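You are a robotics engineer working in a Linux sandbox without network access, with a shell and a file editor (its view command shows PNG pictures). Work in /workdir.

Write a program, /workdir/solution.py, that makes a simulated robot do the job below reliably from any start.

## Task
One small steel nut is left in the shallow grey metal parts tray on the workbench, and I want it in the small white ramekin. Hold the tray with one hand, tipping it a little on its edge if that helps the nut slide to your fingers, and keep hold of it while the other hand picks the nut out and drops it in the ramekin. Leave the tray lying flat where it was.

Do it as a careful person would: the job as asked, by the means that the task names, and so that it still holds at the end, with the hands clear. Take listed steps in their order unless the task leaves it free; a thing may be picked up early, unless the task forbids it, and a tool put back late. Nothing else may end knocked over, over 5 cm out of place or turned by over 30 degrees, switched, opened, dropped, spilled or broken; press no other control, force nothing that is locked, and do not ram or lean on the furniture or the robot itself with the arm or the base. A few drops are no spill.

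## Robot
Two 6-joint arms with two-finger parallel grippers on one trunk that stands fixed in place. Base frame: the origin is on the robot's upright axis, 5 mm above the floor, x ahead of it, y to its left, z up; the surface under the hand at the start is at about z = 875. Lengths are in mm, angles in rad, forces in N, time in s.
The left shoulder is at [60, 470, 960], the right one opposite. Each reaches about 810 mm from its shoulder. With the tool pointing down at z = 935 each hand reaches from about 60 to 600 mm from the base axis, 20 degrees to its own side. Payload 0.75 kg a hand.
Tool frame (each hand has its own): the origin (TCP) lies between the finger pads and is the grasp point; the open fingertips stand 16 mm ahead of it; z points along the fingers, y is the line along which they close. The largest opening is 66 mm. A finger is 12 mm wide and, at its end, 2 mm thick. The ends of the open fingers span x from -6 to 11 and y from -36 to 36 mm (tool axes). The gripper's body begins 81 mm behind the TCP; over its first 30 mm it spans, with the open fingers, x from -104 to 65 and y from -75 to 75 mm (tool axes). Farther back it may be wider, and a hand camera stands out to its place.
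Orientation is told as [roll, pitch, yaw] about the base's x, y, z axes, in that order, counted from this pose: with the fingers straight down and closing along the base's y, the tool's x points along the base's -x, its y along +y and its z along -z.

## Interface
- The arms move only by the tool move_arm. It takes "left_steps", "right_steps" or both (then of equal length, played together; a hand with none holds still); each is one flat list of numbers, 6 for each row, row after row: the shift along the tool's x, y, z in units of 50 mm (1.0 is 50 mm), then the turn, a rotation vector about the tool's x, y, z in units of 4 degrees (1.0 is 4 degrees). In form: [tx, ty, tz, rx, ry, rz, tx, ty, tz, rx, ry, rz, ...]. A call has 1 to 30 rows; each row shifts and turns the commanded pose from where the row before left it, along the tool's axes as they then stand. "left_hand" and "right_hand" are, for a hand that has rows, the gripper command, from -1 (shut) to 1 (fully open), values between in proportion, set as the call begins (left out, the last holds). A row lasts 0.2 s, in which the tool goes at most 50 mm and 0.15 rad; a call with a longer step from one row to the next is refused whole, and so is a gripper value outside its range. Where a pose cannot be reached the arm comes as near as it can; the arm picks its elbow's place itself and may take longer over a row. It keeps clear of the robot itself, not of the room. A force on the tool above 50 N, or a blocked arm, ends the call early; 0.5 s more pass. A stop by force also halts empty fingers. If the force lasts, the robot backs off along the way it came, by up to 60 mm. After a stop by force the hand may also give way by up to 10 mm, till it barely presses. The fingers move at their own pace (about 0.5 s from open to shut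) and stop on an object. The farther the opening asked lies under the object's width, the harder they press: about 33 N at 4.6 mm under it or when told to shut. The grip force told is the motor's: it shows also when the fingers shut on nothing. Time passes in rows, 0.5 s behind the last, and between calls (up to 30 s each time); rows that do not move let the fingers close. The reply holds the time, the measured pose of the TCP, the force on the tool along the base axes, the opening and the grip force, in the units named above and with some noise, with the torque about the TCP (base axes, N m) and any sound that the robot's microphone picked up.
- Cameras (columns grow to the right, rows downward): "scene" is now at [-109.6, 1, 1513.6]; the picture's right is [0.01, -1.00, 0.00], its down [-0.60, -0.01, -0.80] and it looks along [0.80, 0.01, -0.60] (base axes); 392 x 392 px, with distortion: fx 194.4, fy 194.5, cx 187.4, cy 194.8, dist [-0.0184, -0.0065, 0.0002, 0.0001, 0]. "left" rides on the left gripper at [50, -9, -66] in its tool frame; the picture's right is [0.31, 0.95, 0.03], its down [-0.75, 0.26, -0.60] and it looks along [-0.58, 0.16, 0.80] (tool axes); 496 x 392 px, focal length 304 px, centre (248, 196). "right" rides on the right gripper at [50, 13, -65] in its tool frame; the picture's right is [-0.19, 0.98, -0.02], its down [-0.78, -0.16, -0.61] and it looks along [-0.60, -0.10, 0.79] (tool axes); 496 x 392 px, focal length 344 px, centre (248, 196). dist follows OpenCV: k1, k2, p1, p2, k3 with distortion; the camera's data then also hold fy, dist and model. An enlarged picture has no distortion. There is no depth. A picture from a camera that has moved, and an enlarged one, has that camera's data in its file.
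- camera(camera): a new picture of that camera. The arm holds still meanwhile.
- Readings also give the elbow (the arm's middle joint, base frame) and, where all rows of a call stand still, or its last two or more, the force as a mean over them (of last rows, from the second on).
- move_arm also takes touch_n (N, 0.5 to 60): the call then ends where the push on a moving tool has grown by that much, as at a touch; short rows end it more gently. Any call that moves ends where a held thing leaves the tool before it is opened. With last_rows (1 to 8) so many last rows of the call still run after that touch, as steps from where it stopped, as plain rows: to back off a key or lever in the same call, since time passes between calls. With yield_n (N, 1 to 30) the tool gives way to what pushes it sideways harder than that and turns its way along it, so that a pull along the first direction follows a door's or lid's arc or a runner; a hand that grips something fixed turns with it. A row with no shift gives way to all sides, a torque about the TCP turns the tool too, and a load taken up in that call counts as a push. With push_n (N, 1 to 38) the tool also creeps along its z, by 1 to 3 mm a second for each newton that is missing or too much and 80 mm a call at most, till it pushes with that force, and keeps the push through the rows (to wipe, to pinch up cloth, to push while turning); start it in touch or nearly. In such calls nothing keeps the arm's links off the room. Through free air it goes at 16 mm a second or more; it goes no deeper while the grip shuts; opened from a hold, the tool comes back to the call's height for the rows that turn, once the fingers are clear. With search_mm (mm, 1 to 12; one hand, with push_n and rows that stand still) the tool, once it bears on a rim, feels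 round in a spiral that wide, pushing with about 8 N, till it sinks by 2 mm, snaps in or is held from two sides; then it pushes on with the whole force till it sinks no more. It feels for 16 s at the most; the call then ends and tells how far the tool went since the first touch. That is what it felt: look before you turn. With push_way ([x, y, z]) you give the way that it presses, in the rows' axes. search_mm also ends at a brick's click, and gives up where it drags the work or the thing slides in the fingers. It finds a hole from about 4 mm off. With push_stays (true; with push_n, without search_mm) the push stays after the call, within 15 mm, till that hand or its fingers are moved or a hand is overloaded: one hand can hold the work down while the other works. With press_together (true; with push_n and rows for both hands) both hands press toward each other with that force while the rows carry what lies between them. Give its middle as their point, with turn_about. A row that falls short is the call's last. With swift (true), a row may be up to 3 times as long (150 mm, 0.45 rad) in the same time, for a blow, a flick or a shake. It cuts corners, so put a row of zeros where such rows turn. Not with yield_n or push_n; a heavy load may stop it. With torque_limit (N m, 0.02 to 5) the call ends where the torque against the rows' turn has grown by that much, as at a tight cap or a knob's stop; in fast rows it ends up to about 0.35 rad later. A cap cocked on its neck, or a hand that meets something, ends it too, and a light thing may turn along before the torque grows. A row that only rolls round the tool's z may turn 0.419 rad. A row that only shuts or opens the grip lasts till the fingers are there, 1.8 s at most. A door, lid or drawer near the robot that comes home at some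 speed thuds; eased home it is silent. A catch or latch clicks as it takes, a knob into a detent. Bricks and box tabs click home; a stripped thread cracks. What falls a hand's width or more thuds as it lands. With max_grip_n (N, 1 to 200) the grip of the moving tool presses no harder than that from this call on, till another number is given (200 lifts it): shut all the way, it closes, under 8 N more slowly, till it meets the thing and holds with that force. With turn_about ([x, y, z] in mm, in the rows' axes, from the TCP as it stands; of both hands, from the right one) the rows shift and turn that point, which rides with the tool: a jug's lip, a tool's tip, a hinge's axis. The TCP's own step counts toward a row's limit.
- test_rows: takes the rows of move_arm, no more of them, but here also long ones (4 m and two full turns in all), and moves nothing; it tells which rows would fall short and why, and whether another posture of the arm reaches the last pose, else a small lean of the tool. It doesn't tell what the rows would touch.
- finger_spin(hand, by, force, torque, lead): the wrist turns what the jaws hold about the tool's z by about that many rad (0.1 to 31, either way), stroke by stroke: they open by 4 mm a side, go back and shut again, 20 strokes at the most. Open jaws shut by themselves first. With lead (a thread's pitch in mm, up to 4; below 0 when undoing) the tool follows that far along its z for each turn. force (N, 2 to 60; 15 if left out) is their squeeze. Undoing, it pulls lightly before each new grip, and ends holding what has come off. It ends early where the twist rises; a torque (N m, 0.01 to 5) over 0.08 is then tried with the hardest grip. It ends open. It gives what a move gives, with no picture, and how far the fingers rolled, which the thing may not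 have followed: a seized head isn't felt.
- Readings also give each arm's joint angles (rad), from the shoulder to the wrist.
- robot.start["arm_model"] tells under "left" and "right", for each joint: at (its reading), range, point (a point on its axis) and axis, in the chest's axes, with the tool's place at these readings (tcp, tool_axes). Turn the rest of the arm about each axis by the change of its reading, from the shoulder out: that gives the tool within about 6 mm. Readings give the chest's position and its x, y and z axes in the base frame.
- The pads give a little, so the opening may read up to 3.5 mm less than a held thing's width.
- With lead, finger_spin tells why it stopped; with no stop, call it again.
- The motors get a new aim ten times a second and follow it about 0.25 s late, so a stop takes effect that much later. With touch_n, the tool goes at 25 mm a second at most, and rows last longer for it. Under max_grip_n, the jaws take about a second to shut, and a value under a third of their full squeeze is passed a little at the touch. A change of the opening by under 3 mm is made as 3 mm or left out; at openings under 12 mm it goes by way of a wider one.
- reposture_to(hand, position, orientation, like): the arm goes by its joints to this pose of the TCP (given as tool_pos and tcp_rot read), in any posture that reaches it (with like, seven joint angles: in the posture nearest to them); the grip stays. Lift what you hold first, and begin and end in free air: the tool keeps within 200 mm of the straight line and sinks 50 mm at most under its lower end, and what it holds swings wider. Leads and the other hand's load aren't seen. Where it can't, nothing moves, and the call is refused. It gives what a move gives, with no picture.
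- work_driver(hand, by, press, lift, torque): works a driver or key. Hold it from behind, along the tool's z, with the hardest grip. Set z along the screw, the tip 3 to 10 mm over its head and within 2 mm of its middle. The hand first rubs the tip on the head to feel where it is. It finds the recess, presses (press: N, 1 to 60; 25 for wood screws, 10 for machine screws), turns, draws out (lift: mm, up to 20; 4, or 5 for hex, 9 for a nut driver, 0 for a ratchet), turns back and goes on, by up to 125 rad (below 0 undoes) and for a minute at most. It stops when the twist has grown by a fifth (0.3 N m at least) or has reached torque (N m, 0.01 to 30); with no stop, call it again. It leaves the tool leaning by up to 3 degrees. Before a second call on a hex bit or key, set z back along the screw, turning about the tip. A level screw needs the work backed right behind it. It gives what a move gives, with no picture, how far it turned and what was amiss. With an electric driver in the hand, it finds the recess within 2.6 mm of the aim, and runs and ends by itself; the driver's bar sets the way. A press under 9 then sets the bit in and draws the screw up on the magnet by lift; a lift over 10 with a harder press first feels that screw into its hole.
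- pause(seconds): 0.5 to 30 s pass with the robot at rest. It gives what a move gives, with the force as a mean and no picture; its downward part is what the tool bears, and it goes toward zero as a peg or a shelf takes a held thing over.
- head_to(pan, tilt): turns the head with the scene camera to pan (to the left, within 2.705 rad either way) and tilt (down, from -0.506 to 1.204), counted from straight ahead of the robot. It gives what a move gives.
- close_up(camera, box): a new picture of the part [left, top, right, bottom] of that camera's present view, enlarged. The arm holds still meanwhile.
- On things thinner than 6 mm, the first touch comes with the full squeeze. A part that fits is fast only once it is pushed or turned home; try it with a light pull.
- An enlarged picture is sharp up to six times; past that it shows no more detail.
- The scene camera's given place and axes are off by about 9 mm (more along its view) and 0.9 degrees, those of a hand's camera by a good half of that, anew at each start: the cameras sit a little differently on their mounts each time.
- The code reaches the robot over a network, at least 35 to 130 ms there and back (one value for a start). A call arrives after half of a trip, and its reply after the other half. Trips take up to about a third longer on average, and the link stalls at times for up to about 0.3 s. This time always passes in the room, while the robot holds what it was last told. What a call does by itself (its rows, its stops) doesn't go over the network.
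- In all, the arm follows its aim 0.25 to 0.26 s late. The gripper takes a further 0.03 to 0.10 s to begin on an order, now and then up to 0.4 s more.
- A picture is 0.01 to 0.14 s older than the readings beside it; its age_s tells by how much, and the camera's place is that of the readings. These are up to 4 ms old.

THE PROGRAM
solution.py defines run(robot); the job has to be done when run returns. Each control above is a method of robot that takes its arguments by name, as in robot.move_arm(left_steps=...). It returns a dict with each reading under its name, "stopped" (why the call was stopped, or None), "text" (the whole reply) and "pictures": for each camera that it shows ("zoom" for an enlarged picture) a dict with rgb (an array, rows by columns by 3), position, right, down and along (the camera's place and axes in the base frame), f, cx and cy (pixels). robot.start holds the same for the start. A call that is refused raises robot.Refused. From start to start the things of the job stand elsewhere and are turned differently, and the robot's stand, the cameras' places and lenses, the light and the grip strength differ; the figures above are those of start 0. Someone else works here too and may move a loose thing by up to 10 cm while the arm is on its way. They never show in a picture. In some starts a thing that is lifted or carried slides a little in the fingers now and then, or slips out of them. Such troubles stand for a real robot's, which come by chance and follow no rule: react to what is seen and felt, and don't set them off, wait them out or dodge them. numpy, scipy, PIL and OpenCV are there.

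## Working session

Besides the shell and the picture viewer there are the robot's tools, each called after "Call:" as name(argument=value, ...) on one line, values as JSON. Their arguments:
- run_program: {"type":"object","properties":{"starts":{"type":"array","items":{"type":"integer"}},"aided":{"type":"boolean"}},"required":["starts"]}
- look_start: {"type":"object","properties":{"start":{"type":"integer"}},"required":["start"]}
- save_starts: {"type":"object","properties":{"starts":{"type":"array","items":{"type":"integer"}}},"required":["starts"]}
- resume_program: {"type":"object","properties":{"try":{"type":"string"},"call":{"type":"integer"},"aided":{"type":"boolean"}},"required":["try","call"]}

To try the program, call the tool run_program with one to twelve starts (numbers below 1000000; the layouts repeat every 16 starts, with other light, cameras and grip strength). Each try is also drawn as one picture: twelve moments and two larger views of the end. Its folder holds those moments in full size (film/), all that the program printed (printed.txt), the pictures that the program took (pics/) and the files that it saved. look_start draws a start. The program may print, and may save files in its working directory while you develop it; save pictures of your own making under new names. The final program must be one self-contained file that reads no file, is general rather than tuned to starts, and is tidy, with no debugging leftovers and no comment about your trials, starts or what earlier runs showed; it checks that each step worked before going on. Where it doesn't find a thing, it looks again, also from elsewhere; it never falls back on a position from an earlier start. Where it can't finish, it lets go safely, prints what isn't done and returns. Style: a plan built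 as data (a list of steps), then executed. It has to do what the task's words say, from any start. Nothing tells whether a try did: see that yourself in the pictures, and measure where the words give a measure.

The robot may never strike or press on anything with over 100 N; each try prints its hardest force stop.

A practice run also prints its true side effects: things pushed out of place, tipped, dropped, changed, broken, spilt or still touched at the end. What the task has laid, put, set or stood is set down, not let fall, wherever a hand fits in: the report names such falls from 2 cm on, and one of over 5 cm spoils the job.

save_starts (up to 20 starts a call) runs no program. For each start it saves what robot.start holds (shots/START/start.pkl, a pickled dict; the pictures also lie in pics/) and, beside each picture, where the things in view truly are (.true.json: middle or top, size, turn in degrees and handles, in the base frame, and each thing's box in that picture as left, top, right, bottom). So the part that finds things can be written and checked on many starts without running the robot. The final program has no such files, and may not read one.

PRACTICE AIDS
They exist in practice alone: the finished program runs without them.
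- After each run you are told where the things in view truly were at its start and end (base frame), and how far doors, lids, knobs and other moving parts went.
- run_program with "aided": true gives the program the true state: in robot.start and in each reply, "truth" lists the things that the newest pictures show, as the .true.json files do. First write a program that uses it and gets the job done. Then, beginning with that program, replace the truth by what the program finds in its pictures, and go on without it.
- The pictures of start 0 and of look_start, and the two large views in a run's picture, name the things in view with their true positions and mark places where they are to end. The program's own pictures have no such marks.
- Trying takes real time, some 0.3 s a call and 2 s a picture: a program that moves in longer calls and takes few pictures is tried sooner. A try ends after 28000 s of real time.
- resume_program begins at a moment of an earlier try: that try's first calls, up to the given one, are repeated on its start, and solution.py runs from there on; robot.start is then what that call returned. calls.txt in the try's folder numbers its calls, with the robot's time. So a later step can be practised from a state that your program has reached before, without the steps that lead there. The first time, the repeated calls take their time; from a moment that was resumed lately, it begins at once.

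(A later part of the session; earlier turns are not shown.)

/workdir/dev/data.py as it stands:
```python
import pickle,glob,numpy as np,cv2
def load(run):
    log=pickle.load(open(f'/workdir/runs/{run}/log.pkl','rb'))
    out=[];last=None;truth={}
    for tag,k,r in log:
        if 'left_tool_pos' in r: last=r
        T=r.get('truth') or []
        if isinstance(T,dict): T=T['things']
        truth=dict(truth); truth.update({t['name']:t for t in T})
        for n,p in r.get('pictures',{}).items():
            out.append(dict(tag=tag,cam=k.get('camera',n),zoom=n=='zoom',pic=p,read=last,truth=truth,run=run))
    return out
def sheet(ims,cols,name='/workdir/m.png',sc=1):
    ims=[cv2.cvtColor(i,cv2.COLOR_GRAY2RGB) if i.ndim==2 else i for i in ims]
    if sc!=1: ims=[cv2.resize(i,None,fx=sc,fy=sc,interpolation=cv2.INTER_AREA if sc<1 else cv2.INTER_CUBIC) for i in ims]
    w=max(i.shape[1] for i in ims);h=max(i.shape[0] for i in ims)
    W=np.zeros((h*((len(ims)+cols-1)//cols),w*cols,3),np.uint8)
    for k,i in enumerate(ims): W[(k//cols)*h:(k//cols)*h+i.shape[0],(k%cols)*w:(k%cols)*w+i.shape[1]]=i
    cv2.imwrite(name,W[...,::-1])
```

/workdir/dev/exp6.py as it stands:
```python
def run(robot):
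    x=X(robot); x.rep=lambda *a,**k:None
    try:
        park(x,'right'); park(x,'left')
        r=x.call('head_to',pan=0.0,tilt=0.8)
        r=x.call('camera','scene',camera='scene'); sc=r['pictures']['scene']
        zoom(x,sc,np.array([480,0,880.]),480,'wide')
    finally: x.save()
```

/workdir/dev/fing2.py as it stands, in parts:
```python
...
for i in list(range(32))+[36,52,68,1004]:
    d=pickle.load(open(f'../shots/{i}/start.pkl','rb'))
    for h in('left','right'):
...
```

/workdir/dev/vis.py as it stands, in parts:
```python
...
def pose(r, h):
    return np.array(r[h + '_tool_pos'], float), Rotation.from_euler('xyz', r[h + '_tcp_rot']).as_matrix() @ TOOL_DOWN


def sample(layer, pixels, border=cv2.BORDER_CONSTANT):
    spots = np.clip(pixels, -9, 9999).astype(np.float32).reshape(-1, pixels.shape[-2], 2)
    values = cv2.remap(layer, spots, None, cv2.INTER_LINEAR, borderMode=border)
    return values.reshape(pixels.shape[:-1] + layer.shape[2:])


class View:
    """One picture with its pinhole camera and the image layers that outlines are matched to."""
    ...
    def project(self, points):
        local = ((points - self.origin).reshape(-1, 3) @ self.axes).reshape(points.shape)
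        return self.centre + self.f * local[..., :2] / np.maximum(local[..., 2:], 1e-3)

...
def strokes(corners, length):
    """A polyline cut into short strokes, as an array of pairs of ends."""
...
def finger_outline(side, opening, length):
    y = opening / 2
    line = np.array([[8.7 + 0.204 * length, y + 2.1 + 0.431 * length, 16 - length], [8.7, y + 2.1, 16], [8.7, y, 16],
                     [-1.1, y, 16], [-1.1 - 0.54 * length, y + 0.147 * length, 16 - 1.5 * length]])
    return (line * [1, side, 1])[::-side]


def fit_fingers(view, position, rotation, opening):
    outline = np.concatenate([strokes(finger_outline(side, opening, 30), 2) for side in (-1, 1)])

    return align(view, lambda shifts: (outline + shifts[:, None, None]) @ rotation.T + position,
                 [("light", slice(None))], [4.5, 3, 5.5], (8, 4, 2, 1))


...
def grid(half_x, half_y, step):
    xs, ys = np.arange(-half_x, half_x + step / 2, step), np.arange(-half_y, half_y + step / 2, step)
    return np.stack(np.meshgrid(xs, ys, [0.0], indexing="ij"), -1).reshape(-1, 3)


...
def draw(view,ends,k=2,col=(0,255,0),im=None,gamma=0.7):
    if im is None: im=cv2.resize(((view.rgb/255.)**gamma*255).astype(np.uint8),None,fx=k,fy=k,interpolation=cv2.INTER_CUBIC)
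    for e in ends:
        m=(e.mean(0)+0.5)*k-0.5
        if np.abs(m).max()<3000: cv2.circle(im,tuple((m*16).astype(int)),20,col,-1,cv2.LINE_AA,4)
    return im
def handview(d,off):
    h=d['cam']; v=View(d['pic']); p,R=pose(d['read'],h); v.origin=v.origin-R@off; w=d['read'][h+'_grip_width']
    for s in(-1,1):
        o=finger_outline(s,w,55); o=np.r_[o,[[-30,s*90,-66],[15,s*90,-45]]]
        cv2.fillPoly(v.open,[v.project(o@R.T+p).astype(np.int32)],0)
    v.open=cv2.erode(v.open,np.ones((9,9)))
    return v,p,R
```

Call:
run_program(starts=[3,6,7,9,11,13,14,15], aided=true)

```text
start 3: the program ran to its end; ended at 9 s after 7 calls; force stops 0; side effects: none; picture: runs/006_start3/film.png
truly, at the start (base frame, mm): bolt tray middle [546.0, -97.0, 896.0], turned -85.0 degrees; ramekin middle [383.0, 76.0, 902.0], turned 111.0 degrees; empty ginger beer can middle [277.0, 234.0, 939.0], turned -90.0 degrees; tin of beeswax middle [372.0, -237.0, 891.0], turned -106.0 degrees; empty lemonade can middle [347.0, 331.0, 939.0], turned -128.0 degrees; boot brush middle [401.0, -386.0, 901.0], turned -63.0 degrees; can crusher ram middle [511.0, 403.0, 1059.0], slid to -0.0 (shut 0.0, open 122.0); can crusher lever middle [559.0, 372.0, 1244.0], turned to -0.0 degrees (shut 0.0, open 115.0); rubber boot middle [510.0, -569.0, 1067.0], turned -46.0 degrees; empty tonic can middle [276.0, 491.0, 939.0], turned -93.0 degrees
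truly, at the end (base frame, mm): bolt tray middle [546.0, -97.0, 896.0], turned -85.0 degrees; steel nut middle [544.0, -67.0, 889.0], turned -85.0 degrees; ramekin middle [383.0, 76.0, 902.0], turned 111.0 degrees; can crusher lever middle [559.0, 372.0, 1244.0], turned to -0.0 degrees (shut 0.0, open 115.0); empty ginger beer can middle [277.0, 234.0, 939.0], turned -90.0 degrees; empty lemonade can middle [347.0, 331.0, 939.0], turned -128.0 degrees; can crusher ram middle [511.0, 403.0, 1059.0], slid to -0.0 (shut 0.0, open 122.0)
truly, parts that move: can crusher ram slides from 0 (shut) to 122 (open) mm: -0 at the start, -0 to -0 on the way, -0 at the end; can crusher lever turns from 0 (shut) to 115 (open) degrees: -0 at the start, -0 to -0 on the way, -0 at the end

start 6: the program ran to its end; ended at 8 s after 7 calls; force stops 0; side effects: none; picture: runs/006_start6/film.png
truly, at the start (base frame, mm): bolt tray middle [528.0, 40.0, 899.0], turned -92.0 degrees; ramekin middle [311.0, 142.0, 905.0], turned -162.0 degrees; tin of beeswax middle [388.0, -83.0, 894.0], turned -97.0 degrees; boot brush middle [351.0, -221.0, 904.0], turned -81.0 degrees; empty ginger beer can middle [304.0, 397.0, 941.0], turned -103.0 degrees; rubber boot middle [444.0, -404.0, 1070.0], turned -110.0 degrees; empty lemonade can middle [307.0, 499.0, 941.0], turned -113.0 degrees; can crusher ram middle [548.0, 541.0, 1062.0], slid to -0.0 (shut 0.0, open 122.0); empty tonic can middle [405.0, 590.0, 941.0], turned -49.0 degrees
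truly, at the end (base frame, mm): bolt tray middle [528.0, 40.0, 899.0], turned -92.0 degrees; steel nut middle [529.0, 70.0, 891.0], turned -92.0 degrees; ramekin middle [311.0, 142.0, 905.0], turned -162.0 degrees; rubber boot middle [444.0, -404.0, 1070.0], turned -110.0 degrees; empty ginger beer can middle [304.0, 397.0, 941.0], turned -103.0 degrees
truly, parts that move: can crusher ram slides from 0 (shut) to 122 (open) mm: -0 at the start, -0 to -0 on the way, -0 at the end; can crusher lever turns from 0 (shut) to 115 (open) degrees: -0 at the start, -0 to -0 on the way, -0 at the end

start 7: the program ran to its end; ended at 9 s after 7 calls; force stops 0; side effects: none; picture: runs/006_start7/film.png
truly, at the start (base frame, mm): bolt tray middle [552.0, -85.0, 902.0], turned -87.0 degrees; ramekin middle [388.0, 28.0, 908.0], turned -44.0 degrees; tin of beeswax middle [400.0, -242.0, 897.0], turned -126.0 degrees; empty ginger beer can middle [396.0, 280.0, 944.0], turned -121.0 degrees; boot brush middle [393.0, -332.0, 907.0], turned -87.0 degrees; empty lemonade can middle [297.0, 408.0, 944.0], turned -67.0 degrees; can crusher ram middle [534.0, 416.0, 1064.0], slid to -0.0 (shut 0.0, open 122.0); rubber boot middle [504.0, -544.0, 1073.0], turned -131.0 degrees; can crusher lever middle [581.0, 383.0, 1249.0], turned to -0.0 degrees (shut 0.0, open 115.0); empty tonic can middle [316.0, 512.0, 944.0], turned -100.0 degrees
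truly, at the end (base frame, mm): bolt tray middle [552.0, -85.0, 902.0], turned -87.0 degrees; steel nut middle [550.0, -55.0, 894.0], turned -87.0 degrees; ramekin middle [388.0, 28.0, 908.0], turned -44.0 degrees; can crusher lever middle [581.0, 383.0, 1249.0], turned to -0.0 degrees (shut 0.0, open 115.0); empty ginger beer can middle [396.0, 280.0, 944.0], turned -121.0 degrees; empty lemonade can middle [297.0, 408.0, 944.0], turned -67.0 degrees
truly, parts that move: can crusher ram slides from 0 (shut) to 122 (open) mm: -0 at the start, -0 to -0 on the way, -0 at the end; can crusher lever turns from 0 (shut) to 115 (open) degrees: -0 at the start, -0 to -0 on the way, -0 at the end

start 9: the program ran to its end; ended at 13 s after 10 calls; force stops 0; side effects: none; picture: runs/006_start9/film.png
truly, at the start (base frame, mm): bolt tray middle [563.0, -100.0, 896.0], turned -96.0 degrees; ramekin middle [406.0, 87.0, 902.0], turned 145.0 degrees; rubber boot middle [423.0, -593.0, 1067.0], turned -151.0 degrees; empty ginger beer can middle [462.0, 300.0, 939.0], turned -155.0 degrees; empty lemonade can middle [396.0, 375.0, 939.0], turned -110.0 degrees; tin of baked beans middle [578.0, -873.0, 878.0], turned -81.0 degrees; tin of beeswax middle [387.0, -213.0, 891.0], turned -101.0 degrees; tin of baked beans middle [570.0, -966.0, 878.0], turned -103.0 degrees; sixteen millimetre spanner middle [665.0, -631.0, 884.0], turned -108.0 degrees; boot brush middle [361.0, -343.0, 901.0], turned -93.0 degrees
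truly, at the end (base frame, mm): bolt tray middle [563.0, -100.0, 896.0], turned -96.0 degrees; steel nut middle [566.0, -71.0, 889.0], turned -96.0 degrees; ramekin middle [406.0, 87.0, 902.0], turned 145.0 degrees

start 11: the program ran to its end; ended at 13 s after 10 calls; force stops 0; side effects: none; picture: runs/006_start11/film.png
truly, at the start (base frame, mm): bolt tray middle [581.0, -69.0, 894.0], turned -88.0 degrees; ramekin middle [352.0, 53.0, 900.0], turned -22.0 degrees; empty ginger beer can middle [450.0, 276.0, 937.0], turned -126.0 degrees; rubber boot middle [536.0, -539.0, 1065.0], turned -123.0 degrees; empty lemonade can middle [368.0, 417.0, 937.0], turned -38.0 degrees; medium jar of damson jam middle [702.0, -834.0, 1187.0], turned -72.0 degrees; tin of beeswax middle [434.0, -193.0, 889.0], turned -63.0 degrees; empty tonic can middle [330.0, 508.0, 937.0], turned -126.0 degrees; can crusher ram middle [568.0, 432.0, 1057.0], slid to -0.0 (shut 0.0, open 122.0); medium jar of damson jam middle [704.0, -920.0, 1187.0], turned -73.0 degrees
truly, at the end (base frame, mm): bolt tray middle [581.0, -69.0, 894.0], turned -88.0 degrees; steel nut middle [580.0, -39.0, 887.0], turned -88.0 degrees; ramekin middle [352.0, 53.0, 900.0], turned -22.0 degrees; can crusher lever middle [615.0, 399.0, 1242.0], turned to -0.0 degrees (shut 0.0, open 115.0)
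truly, parts that move: can crusher ram slides from 0 (shut) to 122 (open) mm: -0 at the start, -0 to -0 on the way, -0 at the end; can crusher lever turns from 0 (shut) to 115 (open) degrees: -0 at the start, -0 to -0 on the way, -0 at the end

start 13: the program ran to its end; ended at 9 s after 7 calls; force stops 0; side effects: none; picture: runs/006_start13/film.png
truly, at the start (base frame, mm): bolt tray middle [568.0, 32.0, 886.0], turned -85.0 degrees; ramekin middle [330.0, 147.0, 892.0], turned 97.0 degrees; empty ginger beer can middle [406.0, 305.0, 929.0], turned -135.0 degrees; empty lemonade can middle [346.0, 416.0, 929.0], turned -106.0 degrees; tin of beeswax middle [412.0, -111.0, 881.0], turned -108.0 degrees; boot brush middle [450.0, -234.0, 891.0], turned -45.0 degrees; can crusher ram middle [526.0, 532.0, 1049.0], slid to -0.0 (shut 0.0, open 122.0); can crusher lever middle [575.0, 502.0, 1234.0], turned to -0.0 degrees (shut 0.0, open 115.0); empty tonic can middle [312.0, 624.0, 929.0], turned -29.0 degrees; rubber boot middle [545.0, -455.0, 1057.0], turned -49.0 degrees
truly, at the end (base frame, mm): bolt tray middle [568.0, 32.0, 886.0], turned -85.0 degrees; steel nut middle [566.0, 62.0, 879.0], turned -85.0 degrees; ramekin middle [330.0, 147.0, 892.0], turned 97.0 degrees; can crusher lever middle [575.0, 502.0, 1234.0], turned to -0.0 degrees (shut 0.0, open 115.0)
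truly, parts that move: can crusher ram slides from 0 (shut) to 122 (open) mm: -0 at the start, -0 to -0 on the way, -0 at the end; can crusher lever turns from 0 (shut) to 115 (open) degrees: -0 at the start, -0 to -0 on the way, -0 at the end

start 14: the program ran to its end; ended at 9 s after 7 calls; force stops 0; side effects: none; picture: runs/006_start14/film.png
truly, at the start (base frame, mm): bolt tray middle [517.0, 4.0, 898.0], turned -92.0 degrees; steel nut middle [518.0, 34.0, 891.0], turned -92.0 degrees; ramekin middle [343.0, 110.0, 904.0], turned 104.0 degrees; empty ginger beer can middle [359.0, 327.0, 941.0], turned -49.0 degrees; tin of beeswax middle [375.0, -94.0, 893.0], turned -147.0 degrees; boot brush middle [355.0, -214.0, 903.0], turned -118.0 degrees; empty lemonade can middle [353.0, 460.0, 941.0], turned -123.0 degrees; can crusher ram middle [537.0, 505.0, 1061.0], slid to -0.0 (shut 0.0, open 122.0); rubber boot middle [456.0, -477.0, 1069.0], turned -57.0 degrees; can crusher lever middle [581.0, 469.0, 1246.0], turned to -0.0 degrees (shut 0.0, open 115.0)
truly, at the end (base frame, mm): bolt tray middle [517.0, 4.0, 898.0], turned -92.0 degrees; steel nut middle [518.0, 34.0, 891.0], turned -92.0 degrees; ramekin middle [343.0, 110.0, 904.0], turned 104.0 degrees; can crusher lever middle [581.0, 469.0, 1246.0], turned to -0.0 degrees (shut 0.0, open 115.0); empty ginger beer can middle [359.0, 327.0, 941.0], turned -49.0 degrees
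truly, parts that move: can crusher ram slides from 0 (shut) to 122 (open) mm: -0 at the start, -0 to -0 on the way, -0 at the end; can crusher lever turns from 0 (shut) to 115 (open) degrees: -0 at the start, -0 to -0 on the way, -0 at the end

start 15: the program ran to its end; ended at 9 s after 7 calls; force stops 0; side effects: none; picture: runs/006_start15/film.png
truly, at the start (base frame, mm): bolt tray middle [593.0, -123.0, 891.0], turned -84.0 degrees; steel nut middle [589.0, -93.0, 883.0], turned -84.0 degrees; ramekin middle [405.0, 35.0, 897.0], turned 136.0 degrees; tin of beeswax middle [422.0, -270.0, 886.0], turned -112.0 degrees; empty ginger beer can middle [436.0, 193.0, 933.0], turned -52.0 degrees; empty lemonade can middle [348.0, 287.0, 933.0], turned -91.0 degrees; boot brush middle [492.0, -388.0, 896.0], turned -87.0 degrees; can crusher ram middle [541.0, 376.0, 1053.0], slid to -0.0 (shut 0.0, open 122.0); can crusher lever middle [590.0, 346.0, 1238.0], turned to -0.0 degrees (shut 0.0, open 115.0); empty tonic can middle [356.0, 459.0, 933.0], turned -105.0 degrees; rubber boot middle [501.0, -604.0, 1062.0], turned -64.0 degrees
truly, at the end (base frame, mm): bolt tray middle [593.0, -123.0, 891.0], turned -84.0 degrees; steel nut middle [589.0, -93.0, 883.0], turned -84.0 degrees; ramekin middle [405.0, 35.0, 897.0], turned 136.0 degrees; can crusher lever middle [590.0, 346.0, 1238.0], turned to -0.0 degrees (shut 0.0, open 115.0); empty lemonade can middle [348.0, 287.0, 933.0], turned -91.0 degrees
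truly, parts that move: can crusher ram slides from 0 (shut) to 122 (open) mm: -0 at the start, -0 to -0 on the way, -0 at the end; can crusher lever turns from 0 (shut) to 115 (open) degrees: -0 at the start, -0 to -0 on the way, -0 at the end
```

```bash
cd /workdir/dev && cat >> data.py <<'EOF'
def wides():
    out={}
    for run in ['003_start0']+[f'004_start{i}' for i in (1,2,5,8,10,12)]+['005_start4']+[f'006_start{i}' for i in (3,6,7,9,11,13,14,15)]:
        D=load(run); d=[d for d in D if d['tag'].endswith('wide')][0]; d['truth']={**D[-1]['truth'],**d['truth']}
        out[int(run.split('start')[1])]=d
    return dict(sorted(out.items()))
EOF
python -c "
from data import *
W=wides(); pickle.dump(W,open('wides.pkl','wb'))
sheet([d['pic']['rgb'][60:330] for d in W.values()],4,sc=1.2)"
```

```text
Traceback (most recent call last):
  File "<string>", line 3, in <module>
    W=wides(); pickle.dump(W,open('wides.pkl','wb'))
  File "/workdir/dev/data.py", line 23, in wides
    D=load(run); d=[d for d in D if d['tag'].endswith('wide')][0]; d['truth']={**D[-1]['truth'],**d['truth']}
                   ~~~~~~~~~~~~~~~~~~~~~~~~~~~~~~~~~~~~~~~~~~~^^^
IndexError: list index out of range
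```

View /workdir/m.png

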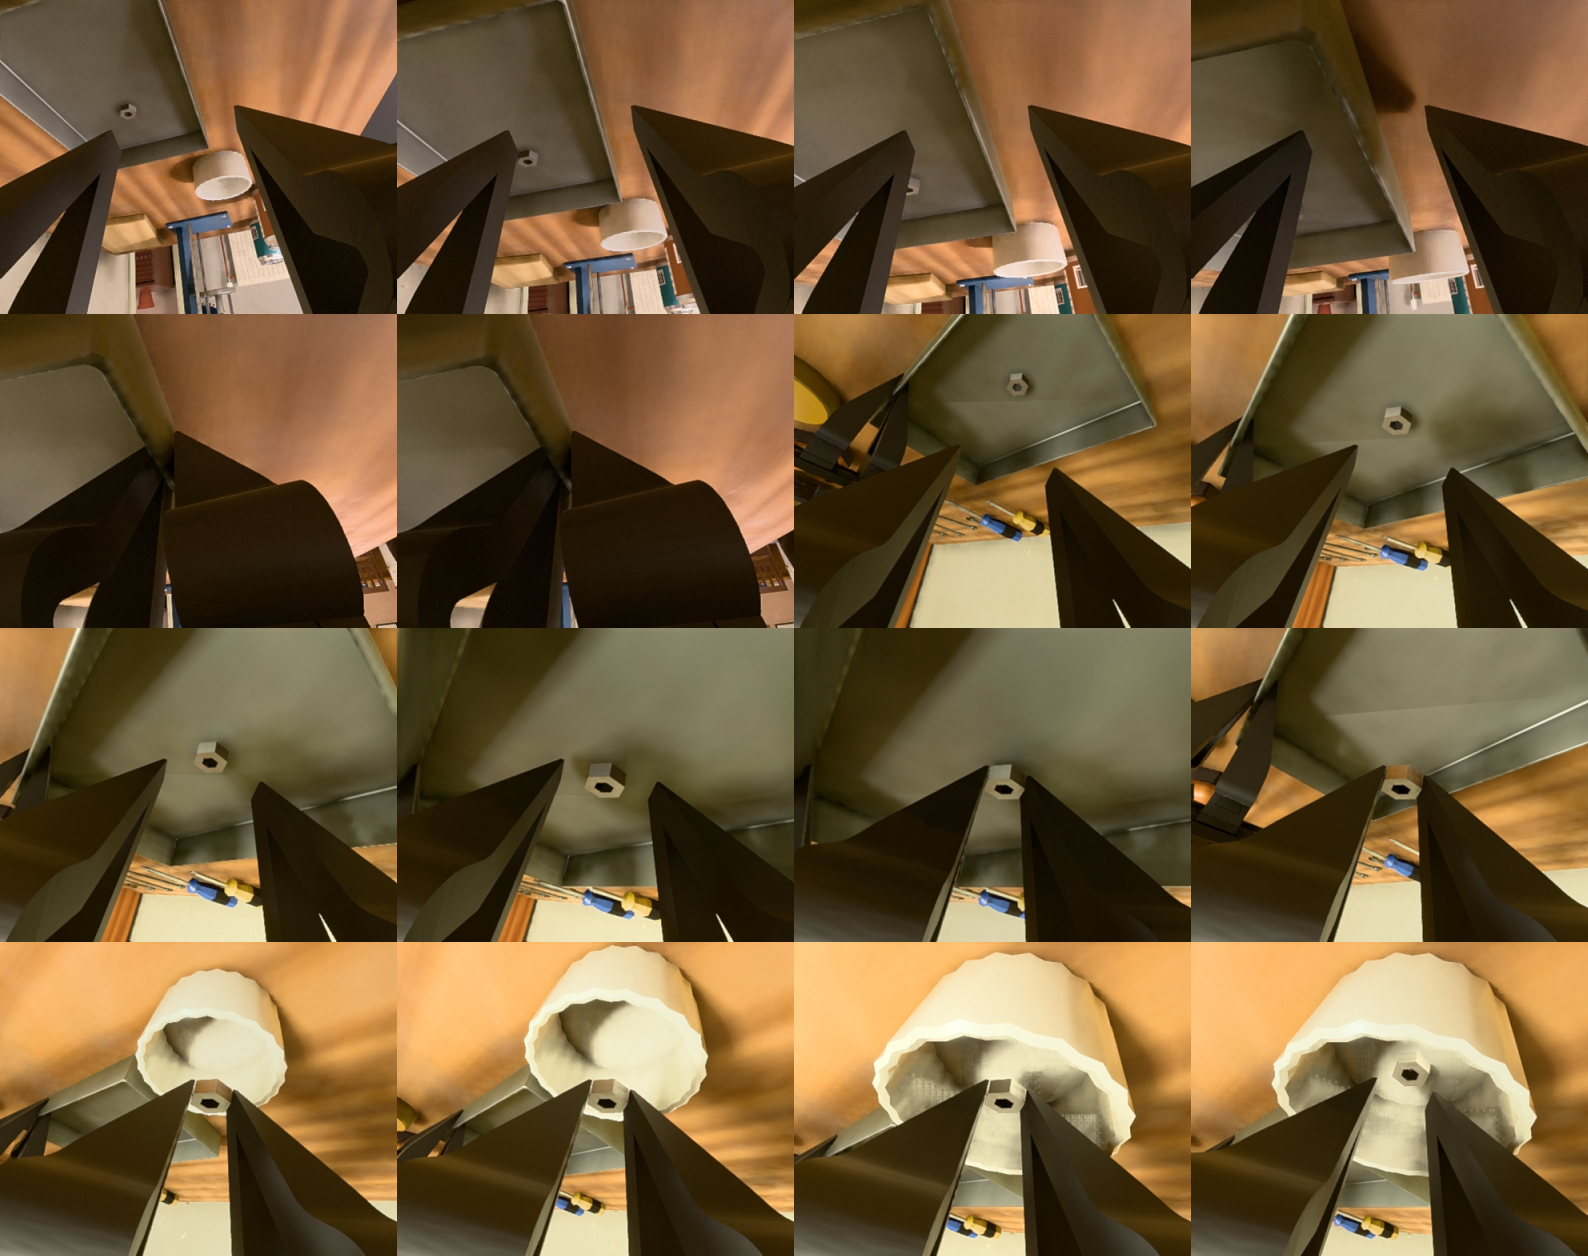

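```bash
cd /workdir/dev && sed -i "s/if d\['tag'\].endswith('wide')\]\[0\]/if d['zoom']][0]/" data.py && python -c "
from data import *
W=wides(); pickle.dump(W,open('wides.pkl','wb'))
sheet([d['pic']['rgb'][60:330] for d in W.values()],4,sc=1.2)"
```

```text
(no output)
```

View /workdir/m.png

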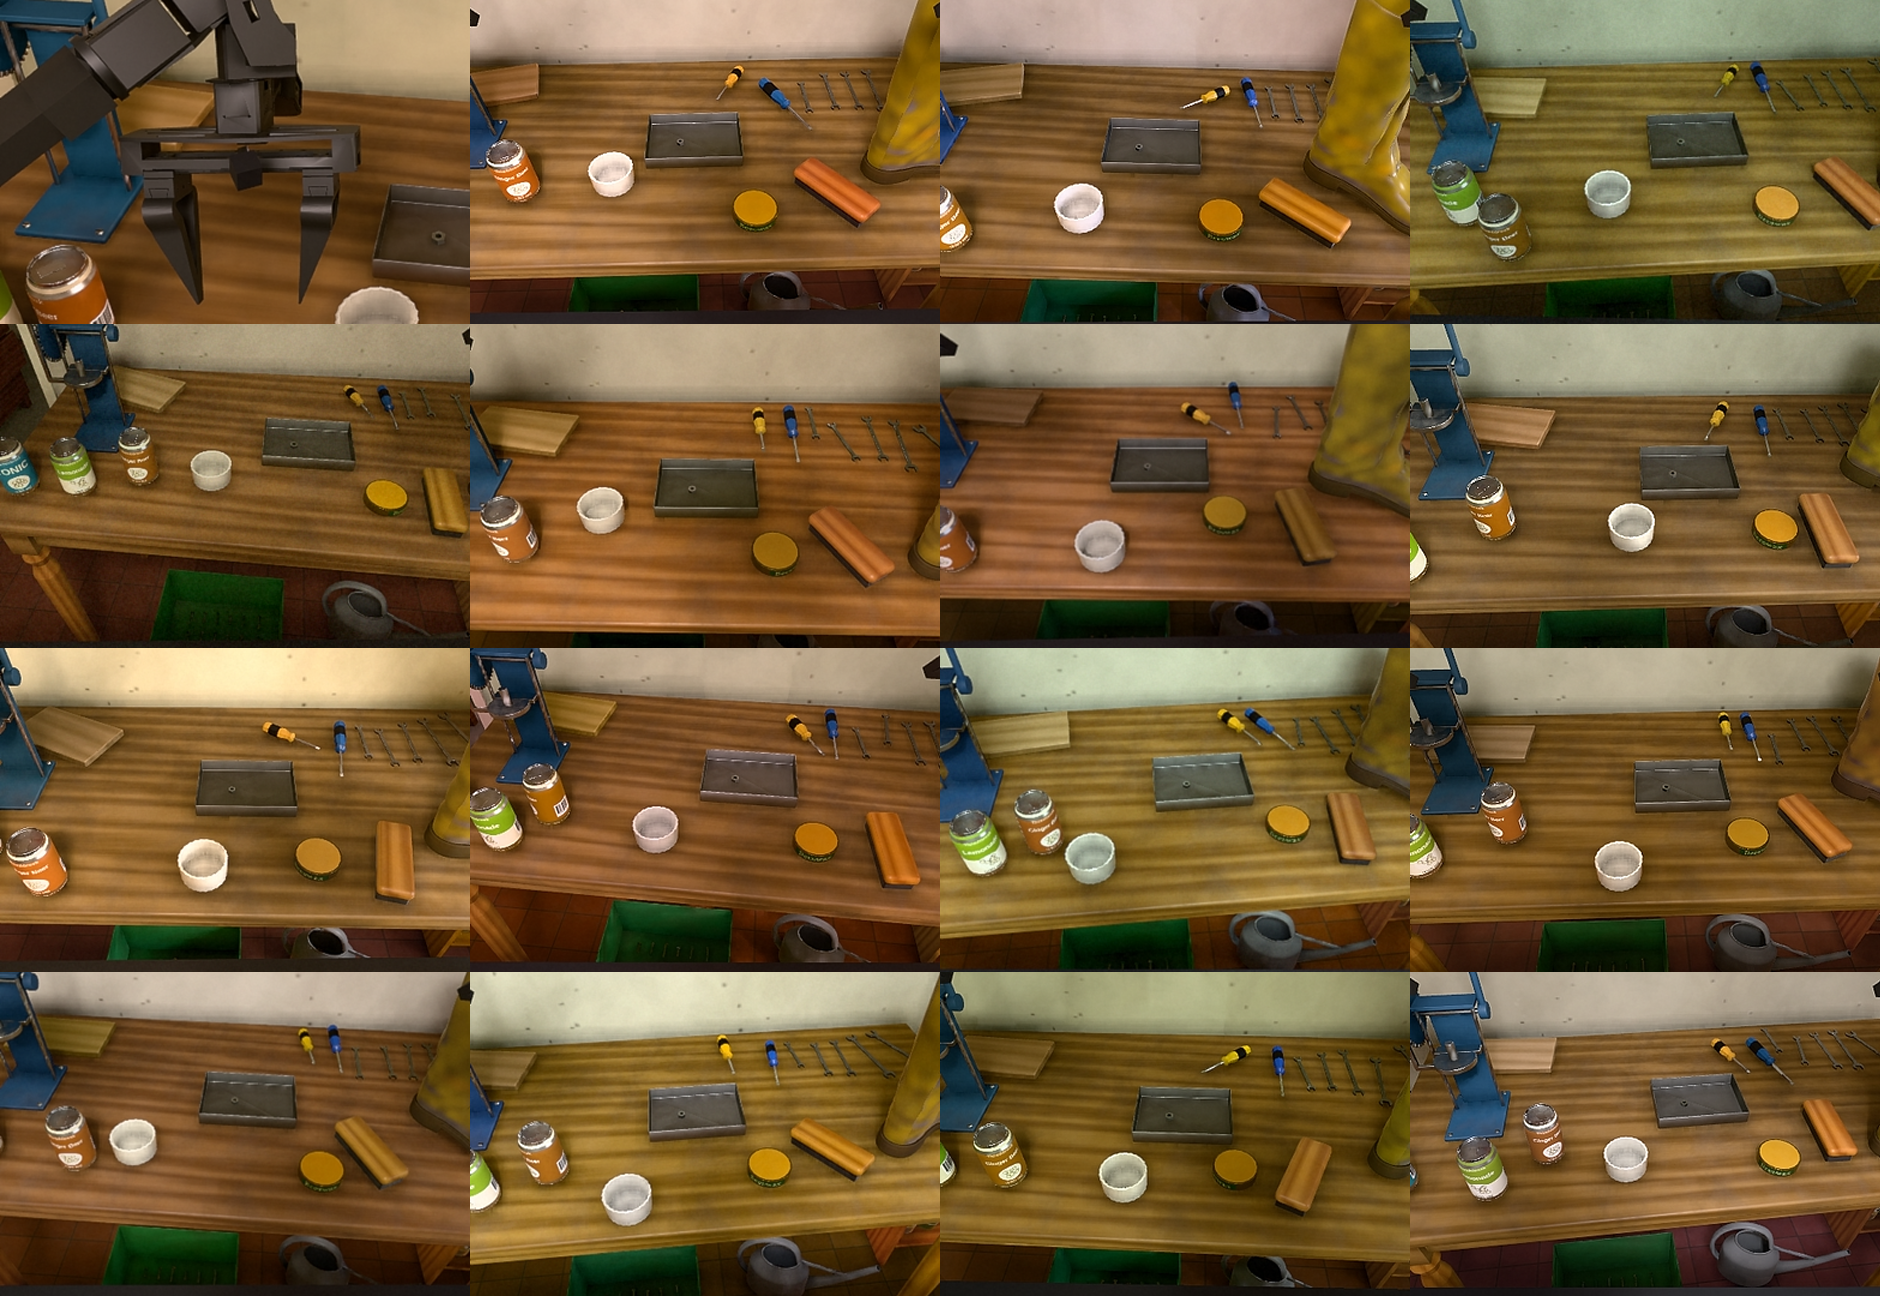

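```bash
cd /workdir/dev && cat > t4.py <<'EOF'
from vis import *; from data import *
from scipy import ndimage
W=pickle.load(open('wides.pkl','rb')); W.pop(0)
def disk(n): return cv2.getStructuringElement(cv2.MORPH_ELLIPSE,(n,n))
def clutter(view, centre):
    log=cv2.GaussianBlur(view.log,(0,0),1.0)
    light=log.mean(2)
    traits=np.dstack([np.diff(log),*np.gradient(light)])
    wood=sample(traits,view.project(centre+grid(150,250,5)),cv2.BORDER_REPLICATE)
    mean,weight=np.median(wood,0),np.diag((1.5*np.median(abs(wood-np.median(wood,0)),0))**-2)
    def odd(x): return np.sqrt((((x-mean)@weight)*(x-mean)).sum(-1))
    for _ in range(3):
        plain=wood[odd(wood)<3.5]; mean,weight=plain.mean(0),np.linalg.inv(np.cov(plain.T))
    o=odd(traits)
    m=cv2.morphologyEx((o>6).astype(np.uint8),cv2.MORPH_CLOSE,disk(9))
    lab,n=ndimage.label(m==0); sizes=np.bincount(lab.ravel()); sizes[0]=0
    m=(sizes[lab]<1500).astype(np.uint8)
    return cv2.erode(m,disk(5)),o
ims=[]
for i,d in W.items():
    v=View(d['pic']); c=np.array(d['truth']['bolt tray']['centre'])-[0,0,15]; rc=np.array(d['truth']['ramekin']['centre'])-[0,0,21]
    m,o=clutter(v,(c+rc)/2)
    im=v.rgb.copy(); e=m-cv2.erode(m,np.ones((3,3),np.uint8)); im[m>0]=im[m>0]*0.7+[0,0,76]; im[e>0]=[0,255,255]
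    ims.append(im[60:330])
sheet(ims,4,sc=1.2)
EOF
python t4.py
```

```text
(no output)
```

View /workdir/m.png

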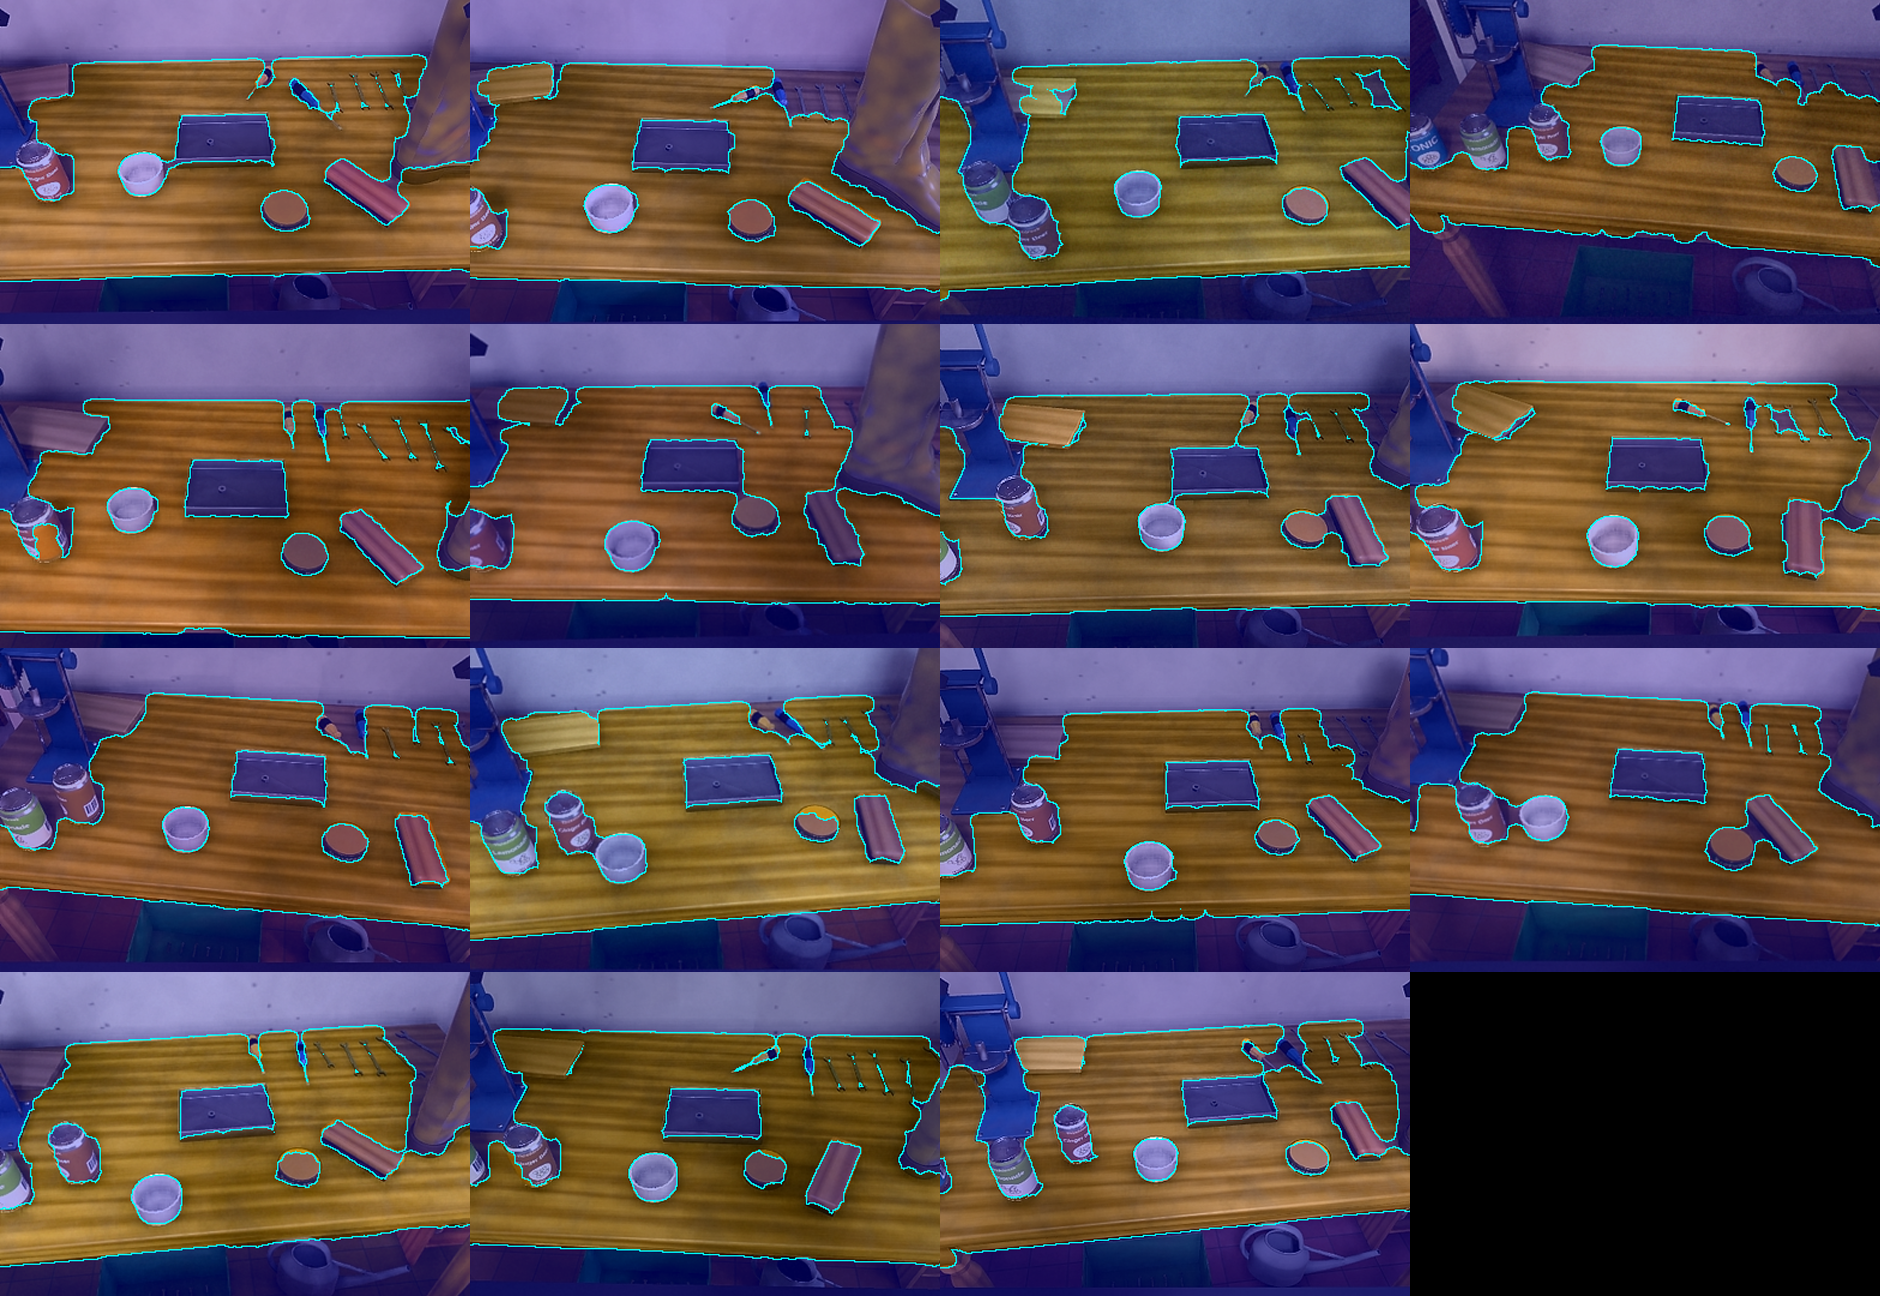

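```bash
cd /workdir/dev && cat > t5.py <<'EOF'
from vis import *; from data import *
import os
np.set_printoptions(suppress=True,precision=1)
ims=[];res=[]
for n in sorted(os.listdir('../shots'),key=int):
    s=pickle.load(open(f'../shots/{n}/start.pkl','rb'))
    for h in('left','right'):
        v=View(s['pictures'][h]); p,R=pose(s,h); off,sc=fit_fingers(v,p,R,s[h+'_grip_width'])
        o=np.concatenate([strokes(finger_outline(k,66,30),2) for k in(-1,1)])
        im=draw(v,v.project((o+off)@R.T+p),k=1); cv2.putText(im,f'{n}{h[0]} {sc:.2f} {off}',(5,70),0,0.7,(0,255,255),2)
        res.append((sc,n,h,off,im[45:330]))
res.sort(key=lambda a:a[0])
print(np.array([r[0] for r in res]).round(2).tolist()); O=np.array([r[3] for r in res]); print(O.mean(0),O.std(0),abs(O).max(0))
big=sorted(res[12:],key=lambda r:-np.linalg.norm(r[3]/[4.5,3,5.5]))
sheet([r[4] for r in res[:12]+big[:4]],4,sc=0.8)
EOF
time python t5.py
```

```text
[0.58, 0.59, 0.6, 0.65, 0.68, 0.69, 0.72, 0.72, 0.73, 0.75, 0.77, 0.78, 0.79, 0.79, 0.8, 0.8, 0.8, 0.8, 0.81, 0.81, 0.81, 0.82, 0.83, 0.83, 0.83, 0.83, 0.84, 0.84, 0.84, 0.84, 0.84, 0.84, 0.85, 0.85, 0.85, 0.85, 0.86, 0.86, 0.87, 0.87, 0.87, 0.88, 0.88, 0.88, 0.88, 0.88, 0.88, 0.89, 0.89, 0.89, 0.9, 0.9, 0.9, 0.91, 0.91, 0.91, 0.91, 0.91, 0.92, 0.92, 0.92, 0.92, 0.92, 0.92, 0.93, 0.93, 0.93, 0.93, 0.94, 0.94, 0.95, 0.96]
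[-0.1 -0.1 -0.2] [4.5 3.1 5. ] [ 9.3  6.8 12. ]
real	0m5.391s
user	0m5.332s
sys	0m0.192s
```

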